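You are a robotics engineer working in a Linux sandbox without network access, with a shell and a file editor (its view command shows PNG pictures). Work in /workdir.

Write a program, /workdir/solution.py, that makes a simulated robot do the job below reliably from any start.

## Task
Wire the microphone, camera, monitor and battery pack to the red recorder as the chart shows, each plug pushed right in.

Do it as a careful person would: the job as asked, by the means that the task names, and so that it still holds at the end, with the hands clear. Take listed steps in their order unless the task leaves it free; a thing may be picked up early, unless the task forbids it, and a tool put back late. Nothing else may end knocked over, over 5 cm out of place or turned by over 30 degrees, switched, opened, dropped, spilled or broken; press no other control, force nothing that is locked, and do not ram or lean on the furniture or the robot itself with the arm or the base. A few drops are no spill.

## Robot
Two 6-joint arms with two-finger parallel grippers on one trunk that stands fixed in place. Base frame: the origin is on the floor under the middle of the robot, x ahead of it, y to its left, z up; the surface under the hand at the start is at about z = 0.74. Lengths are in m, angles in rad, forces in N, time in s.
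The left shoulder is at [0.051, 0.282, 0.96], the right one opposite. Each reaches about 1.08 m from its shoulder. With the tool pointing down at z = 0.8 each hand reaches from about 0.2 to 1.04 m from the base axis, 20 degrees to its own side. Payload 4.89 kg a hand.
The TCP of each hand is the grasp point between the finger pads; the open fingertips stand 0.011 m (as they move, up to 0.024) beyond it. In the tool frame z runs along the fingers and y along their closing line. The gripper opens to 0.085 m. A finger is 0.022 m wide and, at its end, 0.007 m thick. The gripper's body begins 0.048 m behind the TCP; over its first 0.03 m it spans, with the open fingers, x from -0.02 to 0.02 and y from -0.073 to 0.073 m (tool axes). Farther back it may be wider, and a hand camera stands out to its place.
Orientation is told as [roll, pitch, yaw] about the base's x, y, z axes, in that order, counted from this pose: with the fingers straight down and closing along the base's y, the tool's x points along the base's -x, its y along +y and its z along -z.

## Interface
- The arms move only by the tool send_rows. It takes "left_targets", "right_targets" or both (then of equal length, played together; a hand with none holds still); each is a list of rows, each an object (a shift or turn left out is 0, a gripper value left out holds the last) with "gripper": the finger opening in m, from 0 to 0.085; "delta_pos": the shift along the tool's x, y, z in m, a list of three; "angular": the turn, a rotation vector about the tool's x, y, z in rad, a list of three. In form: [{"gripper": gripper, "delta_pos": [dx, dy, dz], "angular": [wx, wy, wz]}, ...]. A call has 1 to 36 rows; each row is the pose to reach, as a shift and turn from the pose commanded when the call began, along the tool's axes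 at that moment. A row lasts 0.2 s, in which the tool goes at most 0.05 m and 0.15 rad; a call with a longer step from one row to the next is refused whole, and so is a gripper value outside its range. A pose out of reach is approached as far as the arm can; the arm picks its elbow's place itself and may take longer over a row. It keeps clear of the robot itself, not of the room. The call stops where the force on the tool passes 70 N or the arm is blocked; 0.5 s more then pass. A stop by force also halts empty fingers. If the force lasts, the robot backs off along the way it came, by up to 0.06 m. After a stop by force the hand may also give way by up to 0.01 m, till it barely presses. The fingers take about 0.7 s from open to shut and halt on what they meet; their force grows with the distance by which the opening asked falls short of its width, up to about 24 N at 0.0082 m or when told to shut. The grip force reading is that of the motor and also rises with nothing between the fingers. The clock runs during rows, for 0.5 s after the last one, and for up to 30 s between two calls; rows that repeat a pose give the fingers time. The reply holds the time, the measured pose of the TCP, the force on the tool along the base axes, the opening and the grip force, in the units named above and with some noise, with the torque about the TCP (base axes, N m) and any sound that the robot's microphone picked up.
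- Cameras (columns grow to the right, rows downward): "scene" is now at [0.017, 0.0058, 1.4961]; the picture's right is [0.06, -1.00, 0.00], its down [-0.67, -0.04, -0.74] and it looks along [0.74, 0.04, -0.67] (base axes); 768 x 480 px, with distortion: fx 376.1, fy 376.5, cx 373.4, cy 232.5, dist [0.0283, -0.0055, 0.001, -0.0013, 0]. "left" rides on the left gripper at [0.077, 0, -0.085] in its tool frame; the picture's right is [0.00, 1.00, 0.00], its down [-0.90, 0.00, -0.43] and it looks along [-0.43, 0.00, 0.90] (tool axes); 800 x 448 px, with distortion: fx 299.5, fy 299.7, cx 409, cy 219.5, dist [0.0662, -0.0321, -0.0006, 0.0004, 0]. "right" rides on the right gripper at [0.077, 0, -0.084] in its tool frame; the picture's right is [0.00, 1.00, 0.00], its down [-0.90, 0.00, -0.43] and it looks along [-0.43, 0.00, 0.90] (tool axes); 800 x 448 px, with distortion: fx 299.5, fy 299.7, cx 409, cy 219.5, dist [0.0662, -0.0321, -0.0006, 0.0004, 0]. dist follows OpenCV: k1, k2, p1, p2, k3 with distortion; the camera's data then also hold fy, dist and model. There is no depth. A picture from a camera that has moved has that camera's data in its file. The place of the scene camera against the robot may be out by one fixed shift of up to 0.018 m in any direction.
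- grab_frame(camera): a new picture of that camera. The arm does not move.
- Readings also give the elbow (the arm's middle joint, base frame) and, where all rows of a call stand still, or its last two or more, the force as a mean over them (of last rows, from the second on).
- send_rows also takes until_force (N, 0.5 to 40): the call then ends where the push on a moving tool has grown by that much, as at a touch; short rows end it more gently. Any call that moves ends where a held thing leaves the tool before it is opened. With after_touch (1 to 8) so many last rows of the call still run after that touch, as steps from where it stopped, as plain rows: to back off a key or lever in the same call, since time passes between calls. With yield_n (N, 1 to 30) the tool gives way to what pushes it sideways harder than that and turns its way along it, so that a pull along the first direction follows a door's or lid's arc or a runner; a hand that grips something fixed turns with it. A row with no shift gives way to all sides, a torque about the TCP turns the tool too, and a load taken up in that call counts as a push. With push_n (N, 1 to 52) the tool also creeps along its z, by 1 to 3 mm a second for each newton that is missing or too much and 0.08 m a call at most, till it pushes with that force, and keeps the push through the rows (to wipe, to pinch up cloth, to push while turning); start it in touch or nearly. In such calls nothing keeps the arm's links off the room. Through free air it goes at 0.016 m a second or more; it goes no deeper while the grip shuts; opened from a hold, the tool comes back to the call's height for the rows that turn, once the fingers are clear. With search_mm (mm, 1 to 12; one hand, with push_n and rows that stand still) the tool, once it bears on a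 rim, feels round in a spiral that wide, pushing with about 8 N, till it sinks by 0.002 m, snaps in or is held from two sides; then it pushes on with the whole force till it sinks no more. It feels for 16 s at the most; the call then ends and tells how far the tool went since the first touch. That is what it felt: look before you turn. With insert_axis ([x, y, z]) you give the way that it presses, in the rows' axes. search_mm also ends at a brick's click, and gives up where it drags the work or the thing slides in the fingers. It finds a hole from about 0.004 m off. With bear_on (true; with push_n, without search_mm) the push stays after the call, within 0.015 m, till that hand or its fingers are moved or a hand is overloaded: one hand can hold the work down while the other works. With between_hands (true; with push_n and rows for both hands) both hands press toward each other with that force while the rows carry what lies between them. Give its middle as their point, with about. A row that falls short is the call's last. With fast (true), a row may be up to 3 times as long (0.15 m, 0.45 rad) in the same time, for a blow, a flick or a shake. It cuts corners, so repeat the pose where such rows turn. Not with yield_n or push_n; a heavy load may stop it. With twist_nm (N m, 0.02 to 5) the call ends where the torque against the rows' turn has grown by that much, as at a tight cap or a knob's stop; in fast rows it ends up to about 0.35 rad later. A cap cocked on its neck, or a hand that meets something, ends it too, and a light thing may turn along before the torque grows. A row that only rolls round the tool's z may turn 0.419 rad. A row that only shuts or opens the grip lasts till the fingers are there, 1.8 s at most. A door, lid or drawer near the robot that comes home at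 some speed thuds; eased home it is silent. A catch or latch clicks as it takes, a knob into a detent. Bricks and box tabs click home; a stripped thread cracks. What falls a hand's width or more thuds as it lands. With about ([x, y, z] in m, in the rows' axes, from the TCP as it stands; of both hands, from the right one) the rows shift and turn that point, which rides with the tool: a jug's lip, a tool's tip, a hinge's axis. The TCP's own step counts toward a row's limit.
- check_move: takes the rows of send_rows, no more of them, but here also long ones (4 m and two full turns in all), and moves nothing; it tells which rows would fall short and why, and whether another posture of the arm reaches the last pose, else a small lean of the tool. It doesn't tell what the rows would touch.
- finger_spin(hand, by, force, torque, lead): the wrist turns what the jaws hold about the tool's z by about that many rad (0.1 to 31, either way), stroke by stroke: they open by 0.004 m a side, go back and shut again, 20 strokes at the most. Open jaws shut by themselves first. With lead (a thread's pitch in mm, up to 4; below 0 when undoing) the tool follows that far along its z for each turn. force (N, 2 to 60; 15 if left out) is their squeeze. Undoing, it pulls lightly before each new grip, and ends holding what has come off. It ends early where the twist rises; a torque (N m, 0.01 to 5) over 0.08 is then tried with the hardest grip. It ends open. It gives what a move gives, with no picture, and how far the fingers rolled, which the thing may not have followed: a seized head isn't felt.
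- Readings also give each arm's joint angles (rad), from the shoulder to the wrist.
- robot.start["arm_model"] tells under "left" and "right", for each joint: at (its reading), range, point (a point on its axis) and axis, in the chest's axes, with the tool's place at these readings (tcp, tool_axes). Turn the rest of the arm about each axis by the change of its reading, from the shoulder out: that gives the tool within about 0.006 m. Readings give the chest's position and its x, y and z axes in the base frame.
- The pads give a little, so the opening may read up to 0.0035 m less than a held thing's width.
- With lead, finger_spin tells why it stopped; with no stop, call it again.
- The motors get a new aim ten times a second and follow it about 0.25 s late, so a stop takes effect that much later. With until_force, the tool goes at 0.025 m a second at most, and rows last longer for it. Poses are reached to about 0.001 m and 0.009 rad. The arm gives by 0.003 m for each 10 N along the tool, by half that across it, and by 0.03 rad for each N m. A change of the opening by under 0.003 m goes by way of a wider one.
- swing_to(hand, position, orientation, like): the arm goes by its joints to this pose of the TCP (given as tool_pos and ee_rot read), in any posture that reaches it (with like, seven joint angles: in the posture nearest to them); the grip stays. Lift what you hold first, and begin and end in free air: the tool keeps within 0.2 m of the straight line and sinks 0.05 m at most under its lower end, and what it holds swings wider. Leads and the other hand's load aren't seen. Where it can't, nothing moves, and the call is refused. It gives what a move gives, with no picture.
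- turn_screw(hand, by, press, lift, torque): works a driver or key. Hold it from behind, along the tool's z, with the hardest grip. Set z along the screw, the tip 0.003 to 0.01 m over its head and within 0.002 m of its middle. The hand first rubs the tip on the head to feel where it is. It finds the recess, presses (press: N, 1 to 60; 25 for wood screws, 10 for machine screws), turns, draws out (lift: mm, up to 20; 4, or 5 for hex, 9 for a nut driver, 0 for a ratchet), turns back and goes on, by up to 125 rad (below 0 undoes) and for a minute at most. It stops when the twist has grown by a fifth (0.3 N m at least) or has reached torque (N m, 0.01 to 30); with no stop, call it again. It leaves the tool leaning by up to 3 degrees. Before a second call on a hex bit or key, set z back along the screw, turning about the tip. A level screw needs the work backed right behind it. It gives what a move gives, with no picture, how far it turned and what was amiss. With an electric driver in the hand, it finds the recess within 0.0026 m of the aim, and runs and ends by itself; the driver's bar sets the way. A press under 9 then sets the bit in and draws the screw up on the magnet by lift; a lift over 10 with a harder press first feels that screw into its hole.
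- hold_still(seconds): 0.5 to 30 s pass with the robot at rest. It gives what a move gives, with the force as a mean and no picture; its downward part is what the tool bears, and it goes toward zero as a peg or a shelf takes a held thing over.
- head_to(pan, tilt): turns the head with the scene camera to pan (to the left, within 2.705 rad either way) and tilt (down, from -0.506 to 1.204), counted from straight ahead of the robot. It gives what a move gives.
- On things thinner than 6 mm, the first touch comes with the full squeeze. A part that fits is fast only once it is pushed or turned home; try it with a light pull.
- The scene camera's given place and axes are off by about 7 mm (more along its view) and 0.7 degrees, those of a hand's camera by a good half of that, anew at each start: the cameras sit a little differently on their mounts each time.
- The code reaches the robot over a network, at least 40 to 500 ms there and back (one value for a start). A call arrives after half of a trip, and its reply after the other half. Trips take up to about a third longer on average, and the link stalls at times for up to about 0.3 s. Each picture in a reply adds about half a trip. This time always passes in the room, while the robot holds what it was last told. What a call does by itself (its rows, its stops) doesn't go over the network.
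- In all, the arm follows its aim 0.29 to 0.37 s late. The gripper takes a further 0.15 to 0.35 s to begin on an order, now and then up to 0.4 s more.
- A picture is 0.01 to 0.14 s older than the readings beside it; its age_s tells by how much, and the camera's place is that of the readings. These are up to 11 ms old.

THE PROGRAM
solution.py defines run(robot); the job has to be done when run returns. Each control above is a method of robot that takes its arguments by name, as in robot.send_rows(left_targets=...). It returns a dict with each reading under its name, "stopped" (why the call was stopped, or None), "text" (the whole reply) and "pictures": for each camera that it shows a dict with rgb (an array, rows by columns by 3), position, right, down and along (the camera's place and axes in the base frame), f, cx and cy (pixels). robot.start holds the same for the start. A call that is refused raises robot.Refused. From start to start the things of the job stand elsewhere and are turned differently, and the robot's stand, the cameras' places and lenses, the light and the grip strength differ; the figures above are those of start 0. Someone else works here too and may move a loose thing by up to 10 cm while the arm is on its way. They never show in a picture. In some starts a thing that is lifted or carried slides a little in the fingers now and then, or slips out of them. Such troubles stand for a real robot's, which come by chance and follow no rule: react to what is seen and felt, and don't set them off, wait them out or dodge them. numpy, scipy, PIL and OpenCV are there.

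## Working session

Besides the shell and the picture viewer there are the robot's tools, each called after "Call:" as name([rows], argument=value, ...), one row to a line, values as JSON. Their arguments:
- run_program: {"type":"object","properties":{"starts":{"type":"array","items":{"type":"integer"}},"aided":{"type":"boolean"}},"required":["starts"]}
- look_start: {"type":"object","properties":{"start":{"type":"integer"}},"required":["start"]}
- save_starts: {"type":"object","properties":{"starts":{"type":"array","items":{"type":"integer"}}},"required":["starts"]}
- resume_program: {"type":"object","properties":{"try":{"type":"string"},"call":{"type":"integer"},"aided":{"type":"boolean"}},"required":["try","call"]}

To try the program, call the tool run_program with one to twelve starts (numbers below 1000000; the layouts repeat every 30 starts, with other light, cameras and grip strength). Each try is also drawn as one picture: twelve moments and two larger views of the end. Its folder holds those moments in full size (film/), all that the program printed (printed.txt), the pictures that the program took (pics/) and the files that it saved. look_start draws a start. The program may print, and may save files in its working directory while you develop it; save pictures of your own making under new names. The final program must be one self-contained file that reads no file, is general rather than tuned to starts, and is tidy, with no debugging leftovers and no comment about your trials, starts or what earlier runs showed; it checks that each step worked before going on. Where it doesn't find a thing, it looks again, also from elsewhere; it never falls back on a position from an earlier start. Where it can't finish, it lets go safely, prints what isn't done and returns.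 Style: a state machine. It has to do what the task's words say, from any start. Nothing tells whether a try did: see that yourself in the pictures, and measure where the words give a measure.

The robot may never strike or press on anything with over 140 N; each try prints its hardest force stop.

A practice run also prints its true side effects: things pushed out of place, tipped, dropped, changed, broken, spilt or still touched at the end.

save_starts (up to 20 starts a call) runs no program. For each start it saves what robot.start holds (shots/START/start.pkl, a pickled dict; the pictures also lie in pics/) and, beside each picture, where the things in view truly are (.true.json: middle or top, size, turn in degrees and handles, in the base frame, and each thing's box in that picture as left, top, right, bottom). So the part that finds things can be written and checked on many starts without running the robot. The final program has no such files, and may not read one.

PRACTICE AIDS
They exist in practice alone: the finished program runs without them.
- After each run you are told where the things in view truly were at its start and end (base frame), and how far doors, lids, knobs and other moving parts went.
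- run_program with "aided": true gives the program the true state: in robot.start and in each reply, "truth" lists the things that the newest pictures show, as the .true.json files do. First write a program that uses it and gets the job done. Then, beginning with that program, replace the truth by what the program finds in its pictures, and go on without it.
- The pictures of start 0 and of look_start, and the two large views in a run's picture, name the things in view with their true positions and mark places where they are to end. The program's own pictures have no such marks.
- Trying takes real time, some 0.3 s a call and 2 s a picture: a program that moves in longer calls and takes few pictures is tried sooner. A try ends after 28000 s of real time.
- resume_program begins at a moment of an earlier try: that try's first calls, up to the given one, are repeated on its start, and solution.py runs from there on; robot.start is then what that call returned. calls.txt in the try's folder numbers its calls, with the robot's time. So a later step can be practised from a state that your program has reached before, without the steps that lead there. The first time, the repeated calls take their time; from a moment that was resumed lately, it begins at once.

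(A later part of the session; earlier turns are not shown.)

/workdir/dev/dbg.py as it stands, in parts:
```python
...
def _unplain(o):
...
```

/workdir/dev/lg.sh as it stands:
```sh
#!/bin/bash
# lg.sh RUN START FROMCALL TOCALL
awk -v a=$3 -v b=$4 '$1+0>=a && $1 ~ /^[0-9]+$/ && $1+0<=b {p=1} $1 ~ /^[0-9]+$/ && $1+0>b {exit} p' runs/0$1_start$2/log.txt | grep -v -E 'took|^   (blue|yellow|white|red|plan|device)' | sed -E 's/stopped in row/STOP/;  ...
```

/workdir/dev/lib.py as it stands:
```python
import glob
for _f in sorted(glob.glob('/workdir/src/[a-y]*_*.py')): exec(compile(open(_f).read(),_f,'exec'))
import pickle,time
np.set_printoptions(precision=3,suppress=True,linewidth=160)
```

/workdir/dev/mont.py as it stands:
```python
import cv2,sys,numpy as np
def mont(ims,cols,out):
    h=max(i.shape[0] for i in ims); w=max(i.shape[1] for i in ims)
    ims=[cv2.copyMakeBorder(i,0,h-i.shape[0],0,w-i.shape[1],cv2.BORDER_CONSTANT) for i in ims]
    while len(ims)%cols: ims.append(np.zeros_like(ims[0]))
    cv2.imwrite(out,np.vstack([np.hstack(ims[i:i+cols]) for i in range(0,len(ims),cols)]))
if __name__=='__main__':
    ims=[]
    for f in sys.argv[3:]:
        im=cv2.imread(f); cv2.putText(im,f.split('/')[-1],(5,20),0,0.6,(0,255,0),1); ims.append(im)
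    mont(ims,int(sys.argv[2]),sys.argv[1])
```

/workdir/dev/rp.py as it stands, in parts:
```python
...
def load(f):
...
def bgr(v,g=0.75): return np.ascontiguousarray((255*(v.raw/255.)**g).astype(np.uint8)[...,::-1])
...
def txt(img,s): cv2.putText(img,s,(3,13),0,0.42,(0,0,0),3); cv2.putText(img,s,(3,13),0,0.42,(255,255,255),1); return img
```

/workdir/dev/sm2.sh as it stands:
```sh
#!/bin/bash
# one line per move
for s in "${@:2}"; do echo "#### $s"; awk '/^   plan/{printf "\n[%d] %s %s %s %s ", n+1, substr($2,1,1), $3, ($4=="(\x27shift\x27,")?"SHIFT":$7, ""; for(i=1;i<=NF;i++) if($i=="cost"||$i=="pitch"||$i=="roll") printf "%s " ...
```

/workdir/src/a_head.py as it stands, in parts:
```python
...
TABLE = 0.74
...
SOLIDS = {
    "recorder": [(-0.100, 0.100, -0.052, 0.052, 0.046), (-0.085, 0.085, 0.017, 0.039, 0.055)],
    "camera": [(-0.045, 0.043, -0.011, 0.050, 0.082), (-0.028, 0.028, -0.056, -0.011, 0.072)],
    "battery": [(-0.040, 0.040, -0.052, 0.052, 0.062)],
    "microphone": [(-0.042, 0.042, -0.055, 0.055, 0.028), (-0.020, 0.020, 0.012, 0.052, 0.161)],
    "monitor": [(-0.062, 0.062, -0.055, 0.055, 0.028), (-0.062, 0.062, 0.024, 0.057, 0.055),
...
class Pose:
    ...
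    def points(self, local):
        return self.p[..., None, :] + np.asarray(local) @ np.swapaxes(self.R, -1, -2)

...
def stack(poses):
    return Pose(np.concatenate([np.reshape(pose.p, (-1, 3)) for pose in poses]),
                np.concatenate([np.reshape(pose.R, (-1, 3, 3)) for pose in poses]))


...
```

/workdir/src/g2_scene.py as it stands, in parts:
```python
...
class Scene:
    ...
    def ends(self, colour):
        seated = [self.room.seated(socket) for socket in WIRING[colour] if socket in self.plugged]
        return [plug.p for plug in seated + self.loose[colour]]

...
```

View /workdir/view/a.png

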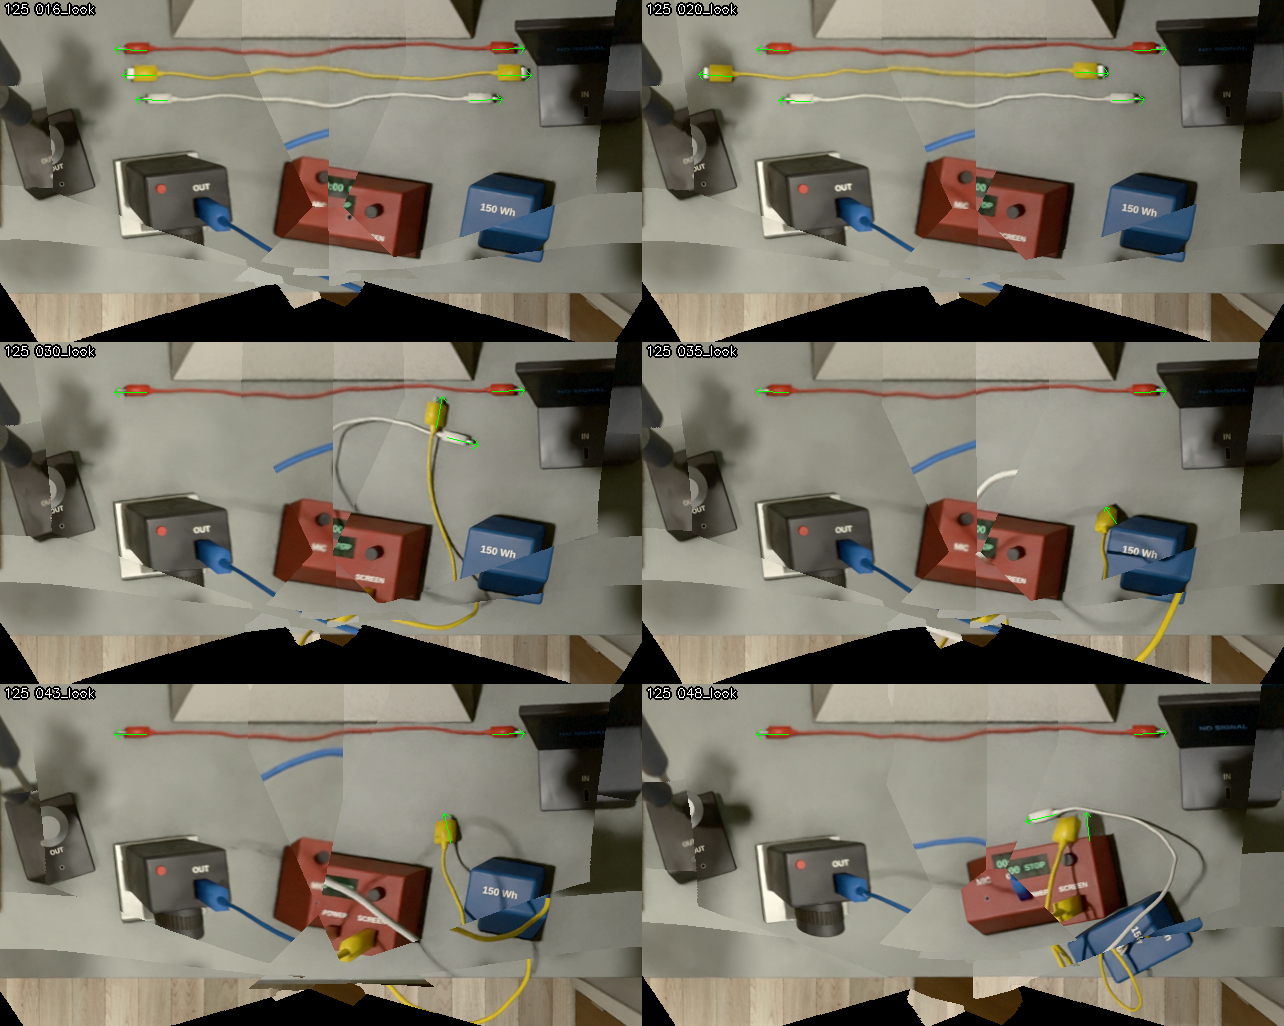

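```bash
cd /workdir; ls runs | grep -E '^0(1[7-9]|2[0-5])' | sed 's/_start/:/' | tr '\n' ' '; echo; for r in 20 21 22 23 24 25; do d=$(ls -d runs/0${r}_* | head -1); echo $r $(grep -A3 '^SOCKETS' $d/solution.py | tr -d '\n' | sed 's/  */ /g' | cut -c1-230); done
```

```text
017:11 017:13 017:17 017:19 017:2 017:9 018:17 018:2 018:9 019:11 019:16 019:17 019:2 019:23 019:9 020:0 020:1 020:20 020:22 020:3 020:5 021:3 022:0 023:3 024:0 025:60 025:62 025:63 025:64 025:66 025:67 025:68 025:69 025:70 025:72 025:77 025:89 
20 SOCKETS = [socket for pair in WIRING.values() for socket in pair]# Each device in its own axes (u along its labels, v away from its front): the# height of the face with the sockets, and boxes (u0, u1, v0, v1, top) round it.
21 SOCKETS = [socket for pair in WIRING.values() for socket in pair]# Each device in its own axes (u along its labels, v away from its front): the# height of the face with the sockets, and boxes (u0, u1, v0, v1, top) round it.
22 SOCKETS = [socket for pair in WIRING.values() for socket in pair]# Each device in its own axes (u along its labels, v away from its front): the# height of the face with the sockets, and boxes (u0, u1, v0, v1, top) round it.
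23 SOCKETS = [socket for pair in WIRING.values() for socket in pair]# Each device in its own axes (u along its labels, v away from its front): the# height of the face with the sockets, and boxes (u0, u1, v0, v1, top) round it.
24 SOCKETS = [socket for pair in WIRING.values() for socket in pair]# Each device in its own axes (u along its labels, v away from its front): the# height of the face with the sockets, and boxes (u0, u1, v0, v1, top) round it.
25 SOCKETS = [WIRING[colour][end] for colour, end in ( ("blue", 0), ("blue", 1), ("yellow", 0), ("white", 0), ("white", 1), ("yellow", 1), ("red", 0), ("red", 1))]
```

```bash
cd /workdir; python3 dev/tv.py 27:120:16:21:26:35 27:123:16:26 27:122:20:30
```

```text
(no output)
```

View /workdir/view/a.png

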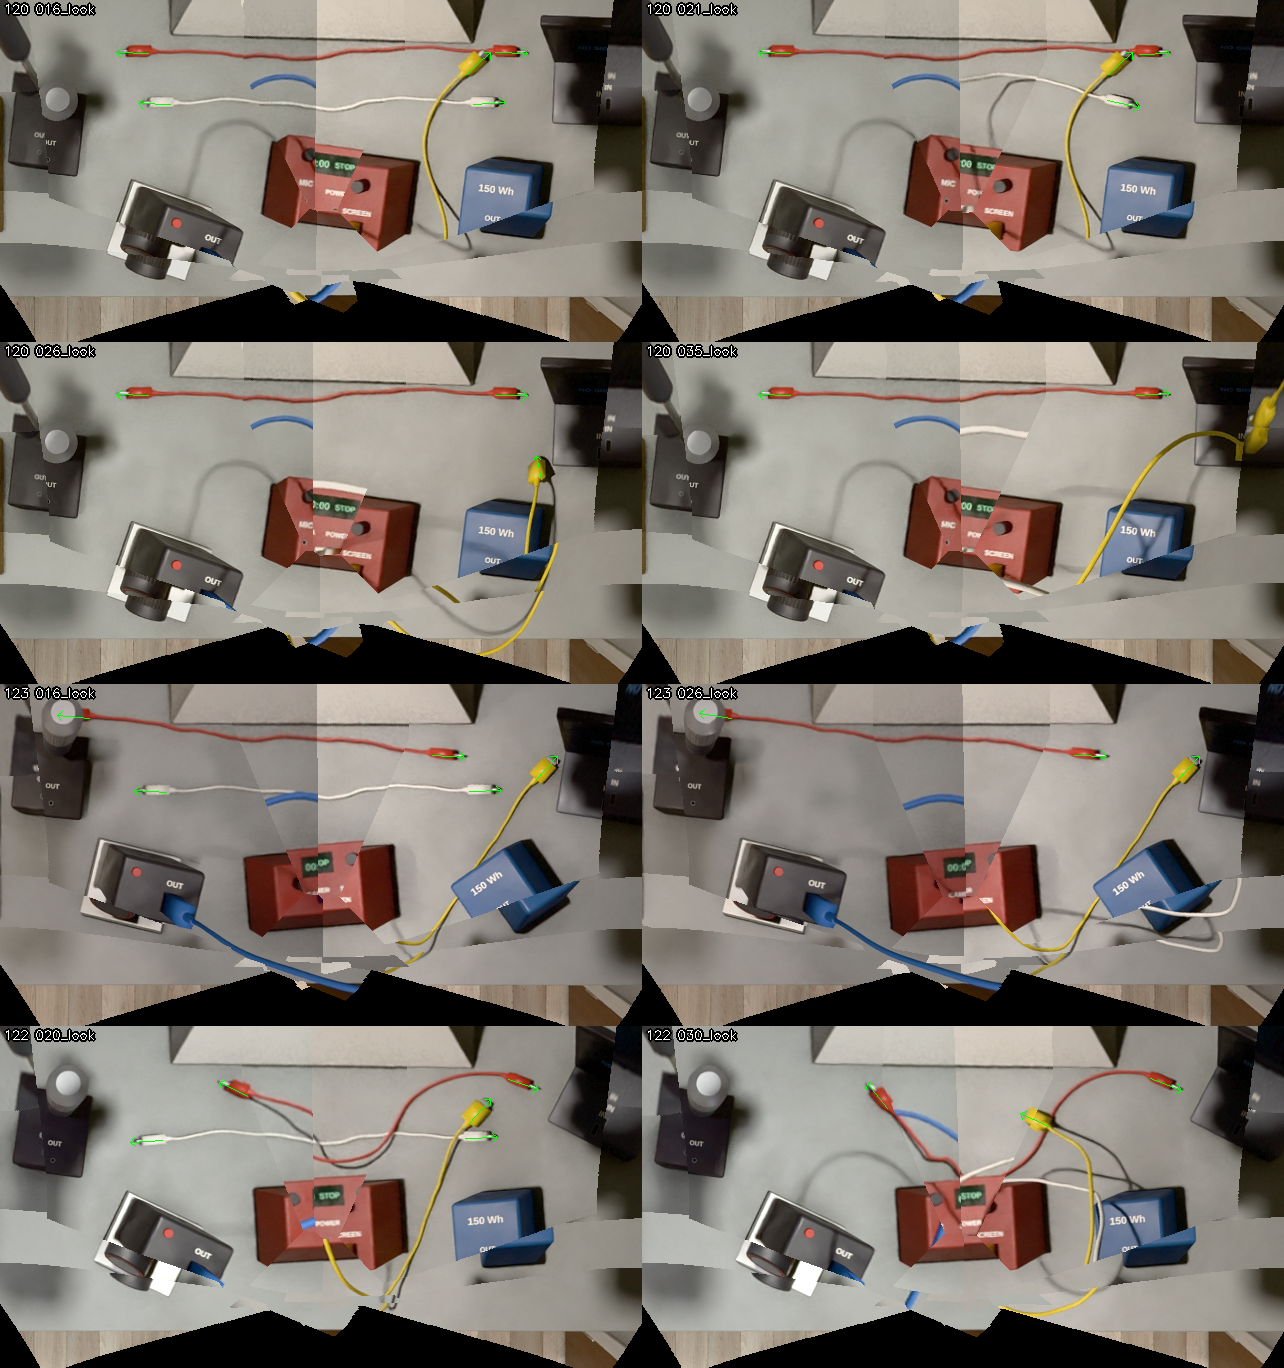

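```bash
cd /workdir; dev/sm2.sh 20 0 1 3 5 20 22 | cut -c1-150 | grep -v -E ' blue .*snap $'; dev/sm2.sh 21 3| cut -c1-150; dev/sm2.sh 22 0| cut -c1-150;  dev/sm2.sh 23 3| cut -c1-150; dev/sm2.sh 24 0| cut -c1-150
```

```text
#### 0

[1] l blue camera 0.6/10.0 45 0 (30) 
[1] l blue recorder 4.5/6.3 45 -7 (57) 
[1] l yellow recorder 10.8/16.3 35 0 (83) !norec 
[1] r yellow monitor 2.4/19.9 45 7 (107) 
[1] l white recorder 0.1/9.6 45 0 (134) 
[1] r white battery 0.4/8.9 45 0 (161) 
[1] r yellow recorder 6.8/12.4 35 0 (189) !a move was stopped: stopped in row 9 (right h 
[1] r yellow recorder 2.9/8.1 45 7 (209) 
[1] r red recorder 5.6/6.9 45 14 (236) !the red plug is not in the fingers 
[1] l red microphone 2.7/11.8 55 -7 (258) 
[1] l red recorder 4.0/6.1 65 0 (286) 
#### 1

[1] r blue recorder 6.1/6.9 45 0 (30) 
[1] l blue SHIFT 2.6/22.4 90 0 (59) 
[1] l blue camera 4.4/7.1 45 -7 (80) 
[1] l yellow recorder 10.7/15.6 35 7 (108) 
[1] l white recorder 1.6/11.1 35 0 (135) 
[1] r white battery 5.1/14.2 45 0 (163) !the white plug is not in the fingers 
[1] r yellow monitor 6.1/10.8 55 0 (182) 
[1] r white battery 5.9/10.6 35 0 (209) 
[1] r red recorder 2.6/4.1 45 7 (239) 
[1] l red microphone 5.2/7.4 55 7 (265) 
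#### 3

[1] r blue recorder 7.6/12.4 45 7 (30) 
[1] l blue camera 14.1/16.3 65 14 (60) !the fingers met something on their way to the 
[1] l blue camera 16.1/21.2 55 14 (78) !the fingers met something on their way to the 
[1] r yellow recorder 8.6/22.1 35 7 (97) 
[1] r yellow monitor 1.7/16.4 55 0 (125) 
[1] r white recorder 0.4/10.3 45 0 (153) 
[1] r white battery 4.7/13.1 45 0 (182) !the white plug in battery OUT did not go in 
[1] l blue camera 7.4/17.8 65 14 (223) !the blue plug in camera OUT did not go in 
[1] l blue camera 3.1/17.1 65 7 (270) 
[1] r white battery 5.8/10.4 45 0 (299) !the white plug in battery OUT did not go in 
[1] r red recorder 1.7/11.0 45 7 (339) 
[1] r white battery 6.9/15.9 55 7 (369) 
[1] l red SHIFT 48.3/45.0 45 24 (399) !the fingers met something on their way to the 
[1] l red SHIFT 41.3/49.4 45 24 (417) !the fingers met something on their way to the 
[1] l red SHIFT 41.7/57.6 45 24 (435) !the fingers met something on their way to the 
[1] l red SHIFT 42.7/66.6 45 24 (454) !the fingers met something on their way to the !a move was stopped: the left hand fell short !a move was stopped
#### 5

[1] r blue recorder 5.2/5.5 45 14 (30) !a move was stopped: stopped in row 1 (right h 
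[1] r blue recorder 6.6/13.1 55 14 (54) !the blue plug in recorder CAMERA did not go i 
[1] l blue recorder 4.9/17.0 45 0 (98) 
[1] l yellow recorder 11.3/24.8 35 0 (127) !the fingers met something on their way to the 
[1] l blue SHIFT 6.2/24.3 105 8 (144) 
[1] l blue camera 0.8/5.5 45 0 (165) 
[1] l yellow recorder 11.1/21.3 35 7 (192) 
[1] l white recorder 2.0/11.6 55 7 (218) 
[1] r white battery 6.0/14.6 45 0 (248) 
[1] r red recorder 3.7/13.5 45 7 (276) 
[1] l red microphone 3.5/13.6 55 -7 (304) 
[1] r yellow SHIFT 4.1/25.0 120 0 (334) 
[1] r yellow monitor 6.1/14.5 55 0 (355) 
#### 20

[1] r blue recorder 1.0/3.7 55 0 (30) 
[1] l blue camera 5.0/7.3 65 7 (56) 
[1] l yellow recorder 10.8/17.6 35 7 (82) 
[1] l white recorder 0.1/9.6 45 0 (108) 
[1] r white battery 7.1/15.8 45 0 (137) 
[1] r red recorder 3.5/13.4 65 7 (163) 
[1] l red microphone 3.6/13.6 55 0 (189) 
[1] r yellow SHIFT 2.3/22.2 105 0 (219) 
[1] r yellow SHIFT 0.9/20.3 90 0 (240) 
[1] r yellow SHIFT 0.4/20.0 75 0 (262) 
[1] r yellow SHIFT 0.9/20.2 90 0 (285) 
[1] r yellow monitor 7.4/12.5 55 14 (307) 
#### 22

[1] r blue recorder 8.3/9.2 55 -7 (39) !the fingers met something on their way to the 
[1] l blue camera 2.8/16.1 55 7 (67) 
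[1] l yellow recorder 2.2/15.9 45 0 (96) !norec 
[1] l yellow recorder 3.1/19.4 35 0 (121) 
[1] r yellow monitor 0.9/15.2 45 0 (158) !the yellow plug is not in the fingers !the yellow plug is not in the fingers 
[1] r blue SHIFT 3.8/27.0 120 0 (187) 
[1] r blue SHIFT 1.0/20.2 75 0 (218) 
[1] r blue SHIFT 1.0/20.1 75 0 (250) 
[1] r blue SHIFT 1.5/20.7 75 0 (272) 
[1] r blue SHIFT 2.6/25.2 75 0 (303) 
[1] r blue SHIFT 1.0/24.4 75 0 (335) 
[1] r blue SHIFT 0.8/24.6 75 0 (357) 
[1] r blue SHIFT 0.8/24.7 75 0 (378) 
[1] r blue SHIFT 1.5/20.6 75 0 (409) 
[1] r blue SHIFT 0.9/21.0 75 0 (432) 
[1] r blue recorder 4.5/7.3 35 -7 (463) 
[1] l white recorder 1.7/12.8 65 0 (502) !norec 
[1] r yellow SHIFT 0.5/26.6 75 0 (535) 
[1] r yellow SHIFT 0.5/26.6 75 0 (567) 
[1] r yellow SHIFT 0.5/26.7 75 0 (597) 
[1] l white recorder 1.8/15.9 55 -7 (629) 
[1] r white battery 4.7/13.1 45 7 (656) 
[1] r yellow monitor 4.7/10.1 45 0 (686) 
[1] r red recorder 4.7/6.5 65 7 (716) !norec 
[1] r red recorder 3.4/9.5 45 7 (741) !norec 
[1] r red recorder 3.7/13.6 65 7 (766) !norec 
[1] l red microphone 3.1/12.1 55 -7 (791) 
[1] l red recorder 2.5/4.8 45 0 (818) !norec 
[1] r red recorder 3.9/10.1 55 7 (843) 
#### 3

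#### 0

#### 3

#### 0
awk: fatal: cannot open file `runs/021_start3/log.txt' for reading: No such file or directory
awk: fatal: cannot open file `runs/022_start0/log.txt' for reading: No such file or directory
awk: fatal: cannot open file `runs/023_start3/log.txt' for reading: No such file or directory
awk: fatal: cannot open file `runs/024_start0/log.txt' for reading: No such file or directory
```

```bash
cd /workdir; dev/lg.sh 27 121 91 100; dev/lg.sh 27 121 128 140; echo; dev/lg.sh 27 124 62 80;  dev/lg.sh 27 124 188 196; dev/lg.sh 27 124 220 240
```

```text
91 l n1 p[888 227. 766] F[-1. 0 1] T0.03 w215 
92 l n2 p[888 227 796] F[-0 -0 -0] T0.02 w215 
== aim (call 92)
93 l n14 p[646 -84 884] F[0 -0 -0] T0.03 w215 POP 
 inhand err [0 0 -0] mouth moved [-0 -0. 0.]
== insert (call 94)
95 l n4 p[648 -89 833] F[0 0. -0] T0.07 w215 
96 l n2 p[648 -88 833] F[-0 0. -0] T0.02 w215 
97 l n2 p[648. -86. 835] F[0 -0 -0] T0.04 w215 
98 l n5 push_=16 searc=4 p[649 -85 816] F[0 -1 1] T0.04 w215 SNAP STOP 5: sank
== let_go (call 98)
99 l n1 p[649 -85 816] F[-0 0 -0] T0.04 w320 
100 l n2 p[650 -66 838] F[-0 -0 0] T0.03 w320 
128 l n2 until=5 p[578. -48 769] F[0 0 0] T0.05 w319 
129 l n1 p[578. -48 769] F[0. -0 0] T0.06 w261 
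130 l n1 until=3 p[578 -48 764] F[-0 -0 0] T0.02 w261 
131 l n1 p[578 -48 764] F[-0 -0 0.] T0.03 w231 
132 l n1 p[578 -48 764] F[-0 -0 -0] T0.04 w264 
133 l n1 until=5 p[577 -50. 761] F[-0 1 3] T0.05 w264 
134 l n1 p[578 -50 762] F[0 0 5.] T0.11 w232 
135 l n1 p[578 -50 762] F[0 0. -1] T0.05 w263 
136 l n1 until=5 p[578 -50 762] F[-0 0. 0] T0.04 w263 STOP 1: 
137 l n1 p[578 -51. 762] F[0 -1. 1] T0.11 w230 
138 l n2 p[578 -48 792] F[0. 0. -0] T0.03 w230 
== aim (call 138)
139 l n22 p[492 -10 963] F[-0 -2. -0] T0.11 w000 STOP 8: the held thing left the tool 
140 l n8 p[577 -47. 789] F[0. 0 0] T0.04 w000 
TROUBLE a move was stopped: STOP 8: the held thing left the tool; the commanded pose is now the measured one
 inhand err mouth moved [0. 0. 0.]
== recover (call 140)

62 l n1 p[760 288 847] F[0 -0 -0] T0.05 w308 
63 l n2 p[754 311 863] F[0 0 0.] T0.02 w308 
64 l n1 until=4 p[744 335 880] F[0 -0 0] T0.05 w308 
65 l n16 p[814 205 1009] F[0 0 0.] T0.01 w308 
== look (call 65)
66 l n1 p[815. 205 1009] F[0. -0 0] T0.01 w000 
67 l n8 p[816 204 1011] F[0. 0 -0] T0.02 w000 
70 l n17 p[936. 283 1009.] F[-0 0. -0] T0.02 w000 
73 l n12 p[696. 154 1023] F[0 -0 0] T0.05 w000 
== choose (call 75)
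== take (call 75)
76 r n7 p[579 -359 1029] F[-0 -0 0] T0.06 w000 
77 l n14 p[932 230 801] F[0 0 -0] T0.04 w297 POP 
79 l n2 p[936 233 788.] F[0 1 0] T0.01 w297 
80 l n2 until=5 p[938 236 766] F[0 0 0] T0.02 w297 
188 l n2 until=5 p[886 136 765] F[-1 0 -0] T0.01 w260 
189 l n1 p[886 136 765] F[-1 0. 0] T0.01 w132 
190 l n2 p[886 135 794] F[0 -0 -0] T0.02 w132 
== aim (call 190)
191 l n4 until=4 p[886 89 869] F[0 0 -0] T0.03 w128 
192 l n20 p[736 -31 884] F[0. 0 -0] T0.00 w133 POP, POP 
 inhand err [-0 0 -0] mouth moved [0 0 0.]
== insert (call 193)
194 l n4 p[736 -33 833] F[-0 0 -0] T0.05 w133 
195 l n2 p[735 -33 833] F[0 1 -0] T0.04 w133 
196 l n5 push_=16 searc=4 p[734 -33 815] F[-0 1 1] T0.04 w130 SNAP STOP 5: sank
== let_go (call 196)
220 l n14 p[756 34 883] F[0 0 -0] T0.03 w220 
 inhand err [-0 -0 0] mouth moved [-0 0. 0.]
== insert (call 221)
222 l n4 p[754 34 828] F[0 -0 -0] T0.01 w220 
223 l n5 push_=16 searc=4 p[755 36. 812] F[-1 -0 1] T0.02 w217 SNAP STOP 5: sank
== let_go (call 223)
224 l n1 p[755 36. 812] F[0. -0 0] T0.02 w328 
225 l n2 p[752 61 828] F[0 -0 -0] T0.01 w328 
226 l n1 until=4 p[752 77 838] F[0 -0 -0] T0.02 w328 
227 l n17 p[817 202 1008] F[-1 -4 -4.] T0.18 w317 
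== look (call 227)
228 l n1 p[818 203 1009] F[-0 -1 -0] T0.05 w132 
229 l n1 p[818 202 1008] F[-0 -3 -2] T0.19 w499 
TROUBLE the left hand is not empty
== recover (call 229)
230 r n8 p[815. -235 1008] F[0 0 -0] T0.02 w000 
== look (call 230)
231 l n1 p[818 204. 1009] F[0 0 0] T0.03 w123 
232 l n1 p[818 203 1008] F[-1. -2 -2] T0.17 w502 
TROUBLE the left hand is not empty
== recover (call 232)
== look (call 232)
233 l n1 p[818 204. 1009] F[0 0 -0] T0.03 w000 
234 l n2 p[794. 201 1015] F[0 -0 -0] T0.03 w000 
237 l n17 p[897. 274. 1030.] F[-0 0 -0] T0.02 w000 POP 
240 l n12 p[666 137 1021] F[-0 0. -0] T0.02 w000 
```

```bash
cd /workdir; cat > dev/rv.py <<'E'
# raw pictures: RUN:START:FILE[.INDEX]
exec(open('dev/lib.py').read()); exec(open('dev/rp.py').read())
ims=[]; k=float(__import__('os').environ.get('K',0.6))
for arg in sys.argv[1:]:
    r,s,*ns=arg.split(':')
    for n in ns:
        n,*idx=n.split('.'); f=glob.glob(f'runs/{int(r):03d}_start{s}/{int(n):03d}_*.pkl')[0]; b,a,V=load(f)
        for i in map(int,idx or [0]): ims.append(txt(cv2.resize(bgr(V[i],0.8),None,fx=k,fy=k,interpolation=cv2.INTER_AREA),f'{s} {f.split("/")[-1][:-4]} {i}'))
mont(ims,int(1500/(800*k)),'view/a.png')
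E
python3 dev/rv.py 27:121:11.4:14:16.4:19:20.4 27:124:11.4:13:15.4:29.4:32:37
```

```text
Traceback (most recent call last):
  File "/workdir/dev/rv.py", line 8, in <module>
    for i in map(int,idx or [0]): ims.append(txt(cv2.resize(bgr(V[i],0.8),None,fx=k,fy=k,interpolation=cv2.INTER_AREA),f'{s} {f.split("/")[-1][:-4]} {i}'))
                                                                ~^^^
IndexError: list index out of range
```

```bash
cd /workdir; python3 dev/rv.py 27:121:11.4:13:14:16.4 27:124:11.4:13:15.4:29.4:31:32:34.4:36 || ls runs/027_start124 | sed -n 28,42p
```

```text
(no output)
```

View /workdir/view/a.png

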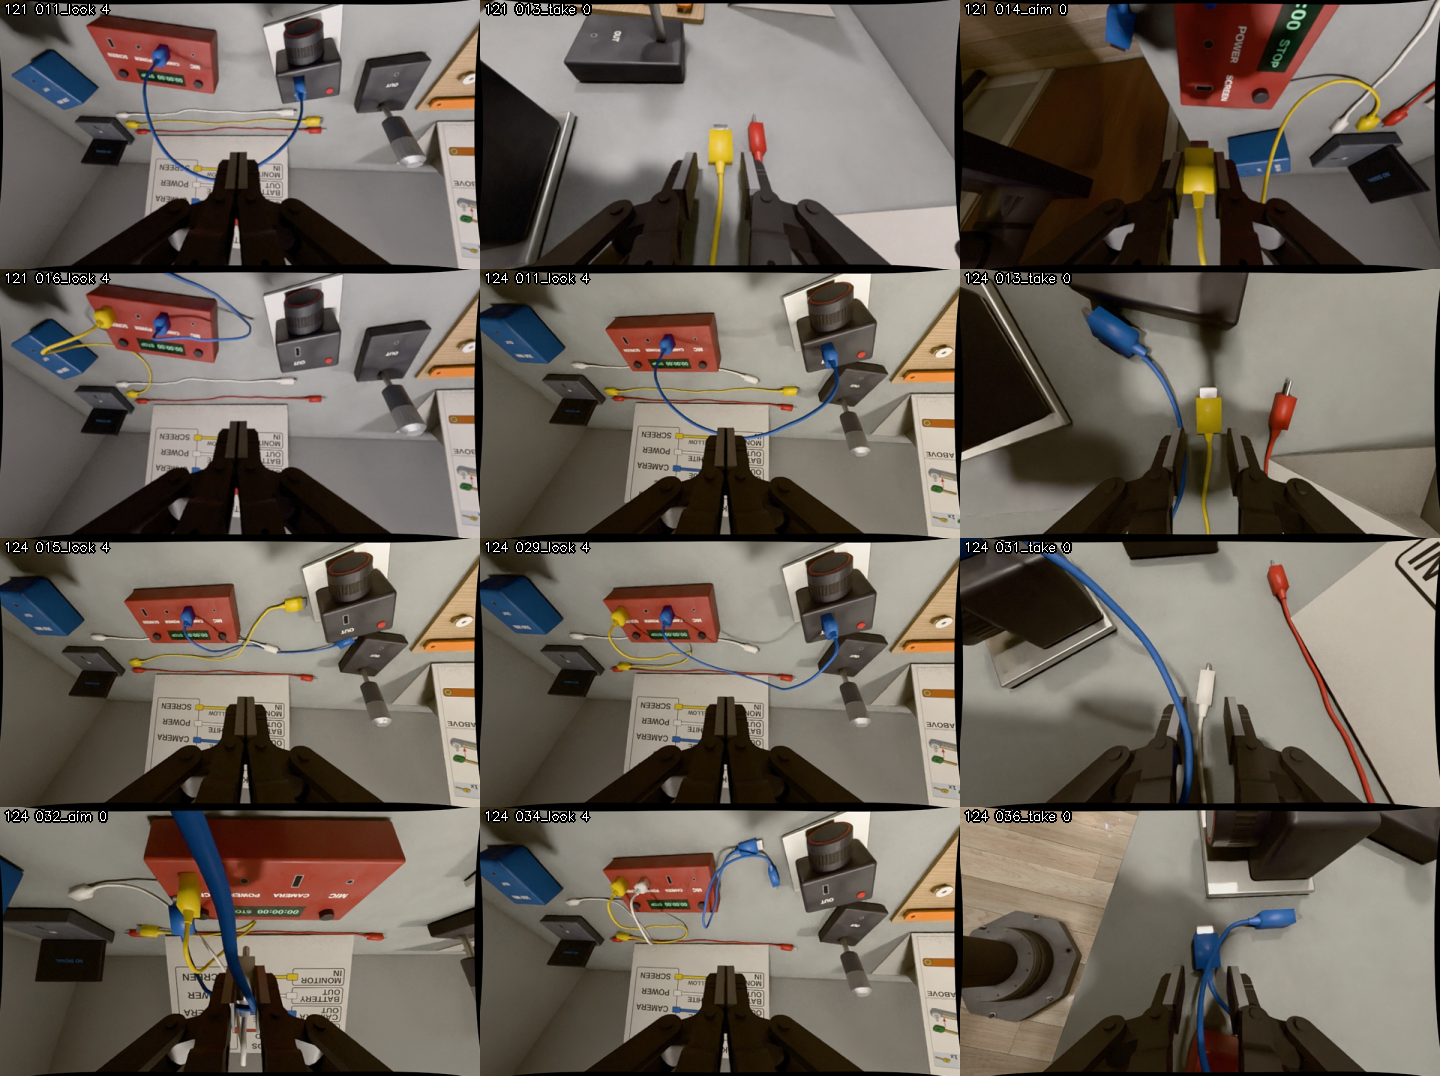

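```bash
cd /workdir; cat > dev/cl.py <<'E'
# cable clouds, top and front: RUN:START:N ...
exec(open('dev/lib.py').read()); exec(open('dev/rp.py').read())
COL=dict(red=(0,0,255),blue=(255,120,0),yellow=(0,255,255),white=(255,255,255))
def draw(sc,label,extra=()):
    im=np.zeros((400,500,3),np.uint8); c=sc.room.chart.p
    top=lambda p:np.int32(np.stack([250-520*(p[...,1]-c[1]),20-520*(p[...,0]-c[0])],-1)); fr=lambda p:np.int32(np.stack([250-520*(p[...,1]-c[1]),390-520*(p[...,2]-TABLE)],-1))
    for n,P in sc.room.devices.items():
        for u0,u1,v0,v1,t in SOLIDS[n]:
            cv2.polylines(im,[top(P.points([(u0,v0,0),(u1,v0,0),(u1,v1,0),(u0,v1,0)]))],True,(90,90,90)); cv2.polylines(im,[fr(P.points([(u0,v0,0),(u1,v0,0),(u1,v0,t),(u0,v0,t)]))],True,(90,90,90))
    cv2.polylines(im,[top(sc.room.chart.points([(-.21,0,0),(.21,0,0)]))],False,(90,90,90))
    for col,B in COL.items():
        for f in (top,fr):
            q=f(sc.cables[col]); q=q[(q>=0).all(1)&(q[:,0]<500)&(q[:,1]<400)]; im[q[:,1],q[:,0]]=B
            for e in sc.ends(col): cv2.circle(im,tuple(f(e).tolist()),4,B)
    for pts in extra:
        for f in (top,fr): cv2.polylines(im,[f(pts)],False,(0,255,0))
    return txt(im,label)
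if __name__=='__main__':
    ims=[]
    for arg in sys.argv[1:]:
        r,s,*ns=arg.split(':')
        for n in ns:
            f=glob.glob(f'runs/{int(r):03d}_start{s}/{int(n):03d}_*.pkl')[0]; sc=_unplain(pickle.load(open(f,'rb'))['after'])['scene']
            ims.append(draw(sc,f'{s} {f.split("/")[-1][:-4]}'))
    mont(ims,3,'view/a.png')
E
python3 dev/cl.py 27:121:11 27:124:11:29 27:120:11:40 27:123:49 27:144:44:82 27:137:63
```

```text
(no output)
```

View /workdir/view/a.png

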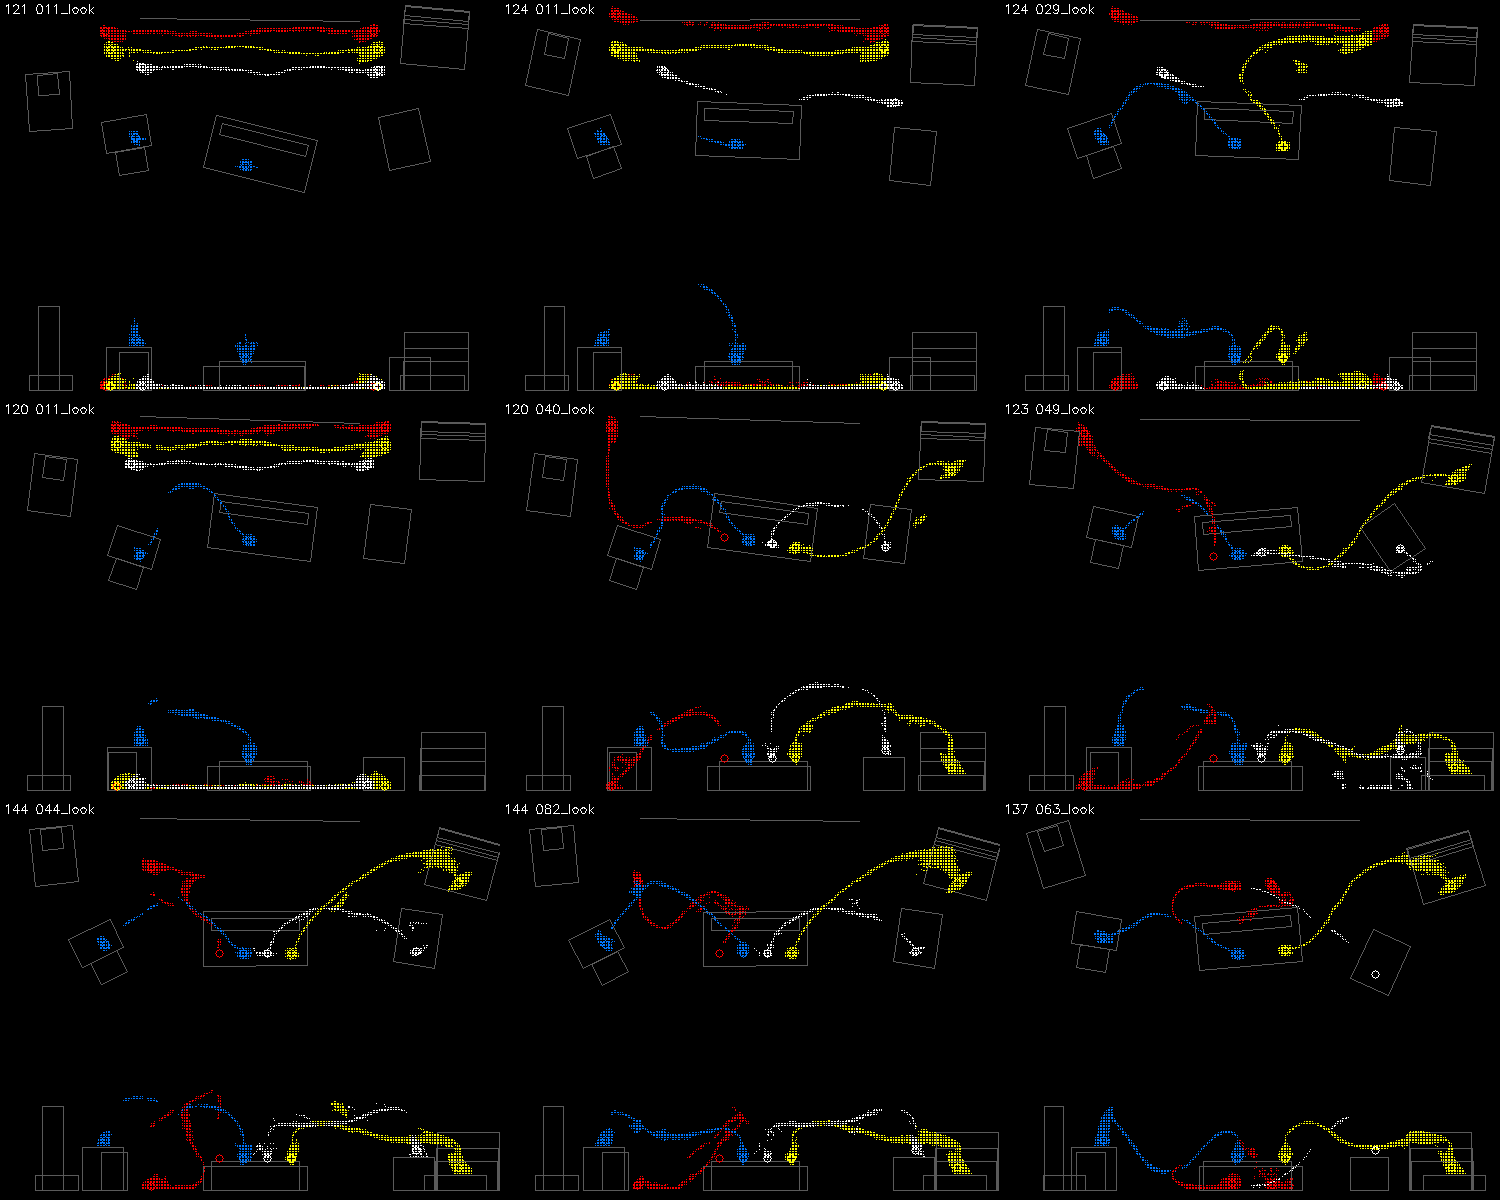

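```bash
cd /workdir; f(){ echo "## $1"; awk '/^== take/{b=""} {b=b"\n"$0} /did not go in/{print b}' runs/027_start$1/log.txt | grep -E 'inhand|push_|TROUBLE|n1  p.* w0.0[0-2]' | sed -E 's/stopped in row/STOP/; s/ \((left|right) hand\)//; s/ +/ /g; s/\[ /[/g; s/ t[0-9]+ / /; s/w0\.0/w/' | cut -c1-170; }; for s in 125 139 127 122 134 137; do f $s; done
```

```text
## 125
57 l n1 p[822.7 181.6 769.2] F[0.8 0.5 1.4] T0.04 w217 
 inhand err [-0.9 -0.5 3.1] mouth moved [-0.4 -0.5 0. ]
62 l n5 push_=16 searc=4 p[725. 223.7 856.6] F[2.8 2.2 8. ] T0.29 w208 [[-0.0024, -0.0033, -0.0032]]
63 l n5 push_=20 searc=4 p[724.2 221.8 845.1] F[0.7 0.4 1.5] T0.03 w208 STOP 5: it sank and bears again, or is held from two sides [[-0.0005, -0.0017, -0.0117]]
67 l n5 push_=16 searc=6 p[733.7 235.3 844.7] F[-4.6 2.5 7.2] T0.10 w208 [[0.0051, 0.0087, -0.0001]]
68 l n5 push_=20 searc=6 p[739.9 236.6 844.8] F[-0.1 3. 6.8] T0.11 w208 [[0.0061, 0.0012, 0.0]]
TROUBLE the blue plug in camera OUT did not go in
## 139
140 l n1 p[808.8 142.9 771.1] F[0.3 0.2 1. ] T0.04 w261 
142 l n1 p[808.9 142.8 769.3] F[0.6 0.4 1.5] T0.08 w231 
143 l n1 p[809. 142.9 768.8] F[0.8 0.9 1.9] T0.03 w262 
145 l n1 p[808.5 143.3 769.1] F[-0.1 0.4 -0.5] T0.04 w230 
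146 l n1 p[808.6 143.4 769.2] F[0.3 0.5 -0.3] T0.05 w267 
148 l n1 p[808.4 143.4 769.3] F[0.2 0.2 0.1] T0.03 w234 
 inhand err [-1. -1.2 3.3] mouth moved [0.7 -1. 0. ]
153 l n5 push_=16 searc=4 p[712.6 185.8 856.5] F[-3.1 -0.2 7.5] T0.23 w214 [[-0.0036, -0.0026, -0.0026]]
154 l n5 push_=20 searc=4 p[714.1 186.5 852.9] F[2. 3.3 8.4] T0.30 w205 [[0.0012, 0.0007, -0.0036]]
158 l n5 push_=16 searc=6 p[716.9 190.1 841.9] F[-0.1 -0.3 1.4] T0.06 w205 STOP 5: it sank and bears again, or is held from two sides [[0.0005, 0.0009, -0.0107]]
159 l n5 push_=20 searc=6 p[723.1 189.1 841.7] F[2.1 4.4 6.7] T0.05 w205 [[0.0062, -0.001, 0.0]]
TROUBLE the blue plug in camera OUT did not go in
## 127
183 r n1 p[932.6 -110.9 768.4] F[0.2 -1. 0. ] T0.03 w261 
185 r n1 p[932.8 -110.8 766.4] F[1.2 0.5 0.6] T0.06 w232 
186 r n1 p[932.6 -111.2 766.2] F[-0.9 -0.9 3.6] T0.09 w271 
188 r n1 p[933. -110.1 766.2] F[-1.2 -0.1 2.8] T0.07 w235 
189 r n1 p[933.3 -110.1 766. ] F[1.1 0.3 2.9] T0.06 w270 
191 r n1 p[932.9 -109.8 766. ] F[-1.2 -0.3 3. ] T0.06 w234 
 inhand err [-1.5 -0.1 -1.8] mouth moved [-0.6 -0.2 0. ]
196 r n5 push_=16 searc=4 p[782.8 -206.2 818.4] F[0. 0.3 1.5] T0.05 w212 STOP 5: it sank and bears again, or is held from two sides [[0.0007, 0.0027, -0.0046]]
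197 r n5 push_=20 searc=4 p[783. -202.1 812.5] F[0.9 1.1 1.7] T0.18 w212 STOP 5: it sank and bears again, or is held from two sides [[0.0005, 0.0038, -0.006]]
200 r n5 push_=16 searc=6 p[783. -207.8 818.8] F[-1.6 -0.5 1.6] T0.06 w212 STOP 5: it sank and bears again, or is held from two sides [[0.0015, 0.001, -0.0042]]
201 r n5 push_=20 searc=6 p[780. -204.7 816.9] F[0.1 1.7 5.8] T0.06 w212 [[-0.0029, 0.0032, -0.0016]]
TROUBLE the yellow plug in recorder SCREEN did not go in
## 122
322 r n1 p[889.2 8.8 767.8] F[-0.3 -0.6 0. ] T0.02 w131 
 inhand err [0.4 0.3 -0.8] mouth moved [-0.1 -0.1 0. ]
329 r n5 push_=16 searc=4 p[806.2 255.6 810.8] F[0.8 0.3 -0.7] T0.04 w131 STOP 5: the arm was blocked (forearm on something outside) 
330 r n5 push_=20 searc=4 p[809. 256.7 813.5] F[-0.8 -0.5 -0.1] T0.04 w126 STOP 5: the arm was blocked (forearm on something outside) 
331 r n1 p[809.7 256.5 820.5] F[0.5 0.2 0.8] T0.03 w126 
334 r n5 push_=16 searc=6 p[804.2 255.3 804.3] F[-5. -2.7 -0.1] T0.18 w126 STOP 5: the arm was blocked (forearm on something outside) 
335 r n5 push_=20 searc=6 p[804.3 255.6 805.5] F[-7.2 -4.5 7.5] T0.51 w126 STOP 5: the arm was blocked (forearm on something outside) 
TROUBLE the red plug in microphone OUT did not go in
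## 134
194 r n1 p[823. -319.2 768.3] F[-0.7 0.2 1.2] T0.02 w130 
 inhand err [-2. -0.3 0.8] mouth moved [1.7 0.7 0. ]
200 r n5 push_=16 searc=4 p[642.4 -343.6 829.6] F[1.1 0.1 1. ] T0.05 w130 STOP 5: it sank and bears again, or is held from two sides [[-0.0073, -0.0042, -0.006]]
201 r n5 push_=20 searc=4 p[640.8 -345.4 826.4] F[1.1 -0.8 0.2] T0.05 w128 STOP 5: it sank and bears again, or is held from two sides [[-0.0016, -0.0018, -0.0029]]
204 r n5 push_=16 searc=6 p[642.3 -342.7 827.9] F[-0.8 -0.2 0.7] T0.03 w128 STOP 5: it sank and bears again, or is held from two sides [[-0.0079, -0.0031, -0.0078]]
205 r n5 push_=20 searc=6 p[639.7 -343.9 823.4] F[0.7 -0.9 2.3] T0.09 w128 STOP 5: it sank and bears again, or is held from two sides [[-0.0025, -0.0013, -0.0044]]
TROUBLE the white plug in battery OUT did not go in
## 137
517 r n1 p[870.6 -105.8 772.8] F[0. 0.5 -0.2] T0.01 w134 
 inhand err [-0.8 -0.3 1.1] mouth moved [0.6 0.4 0. ]
523 r n5 push_=16 searc=4 p[733. 28.1 819.5] F[0. -0.3 1.3] T0.10 w126 STOP 5: it sank and bears again, or is held from two sides [[0.0003, -0.0011, -0.0081]]
524 r n5 push_=20 searc=4 p[730.8 28.8 818.9] F[3. -2.6 9. ] T0.40 w132 [[-0.0017, 0.0006, -0.0007]]
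529 r n5 push_=16 searc=6 p[729.5 29.2 817.5] F[-0.3 -0.9 1. ] T0.12 w126 STOP 5: it sank and bears again, or is held from two sides [[-0.0029, -0.0001, -0.01]]
530 r n5 push_=20 searc=6 p[726.8 30.6 815.1] F[8.8 6.8 3.5] T0.41 w126 [[-0.0026, 0.0014, -0.0023]]
TROUBLE the red plug in recorder MIC did not go in
```

```bash
cd /workdir; python3 dev/rv.py 27:125:8:9 27:139:13:14 27:127:30:31 27:122:46:47 27:134:27:28 27:137:65:66
```

```text
(no output)
```

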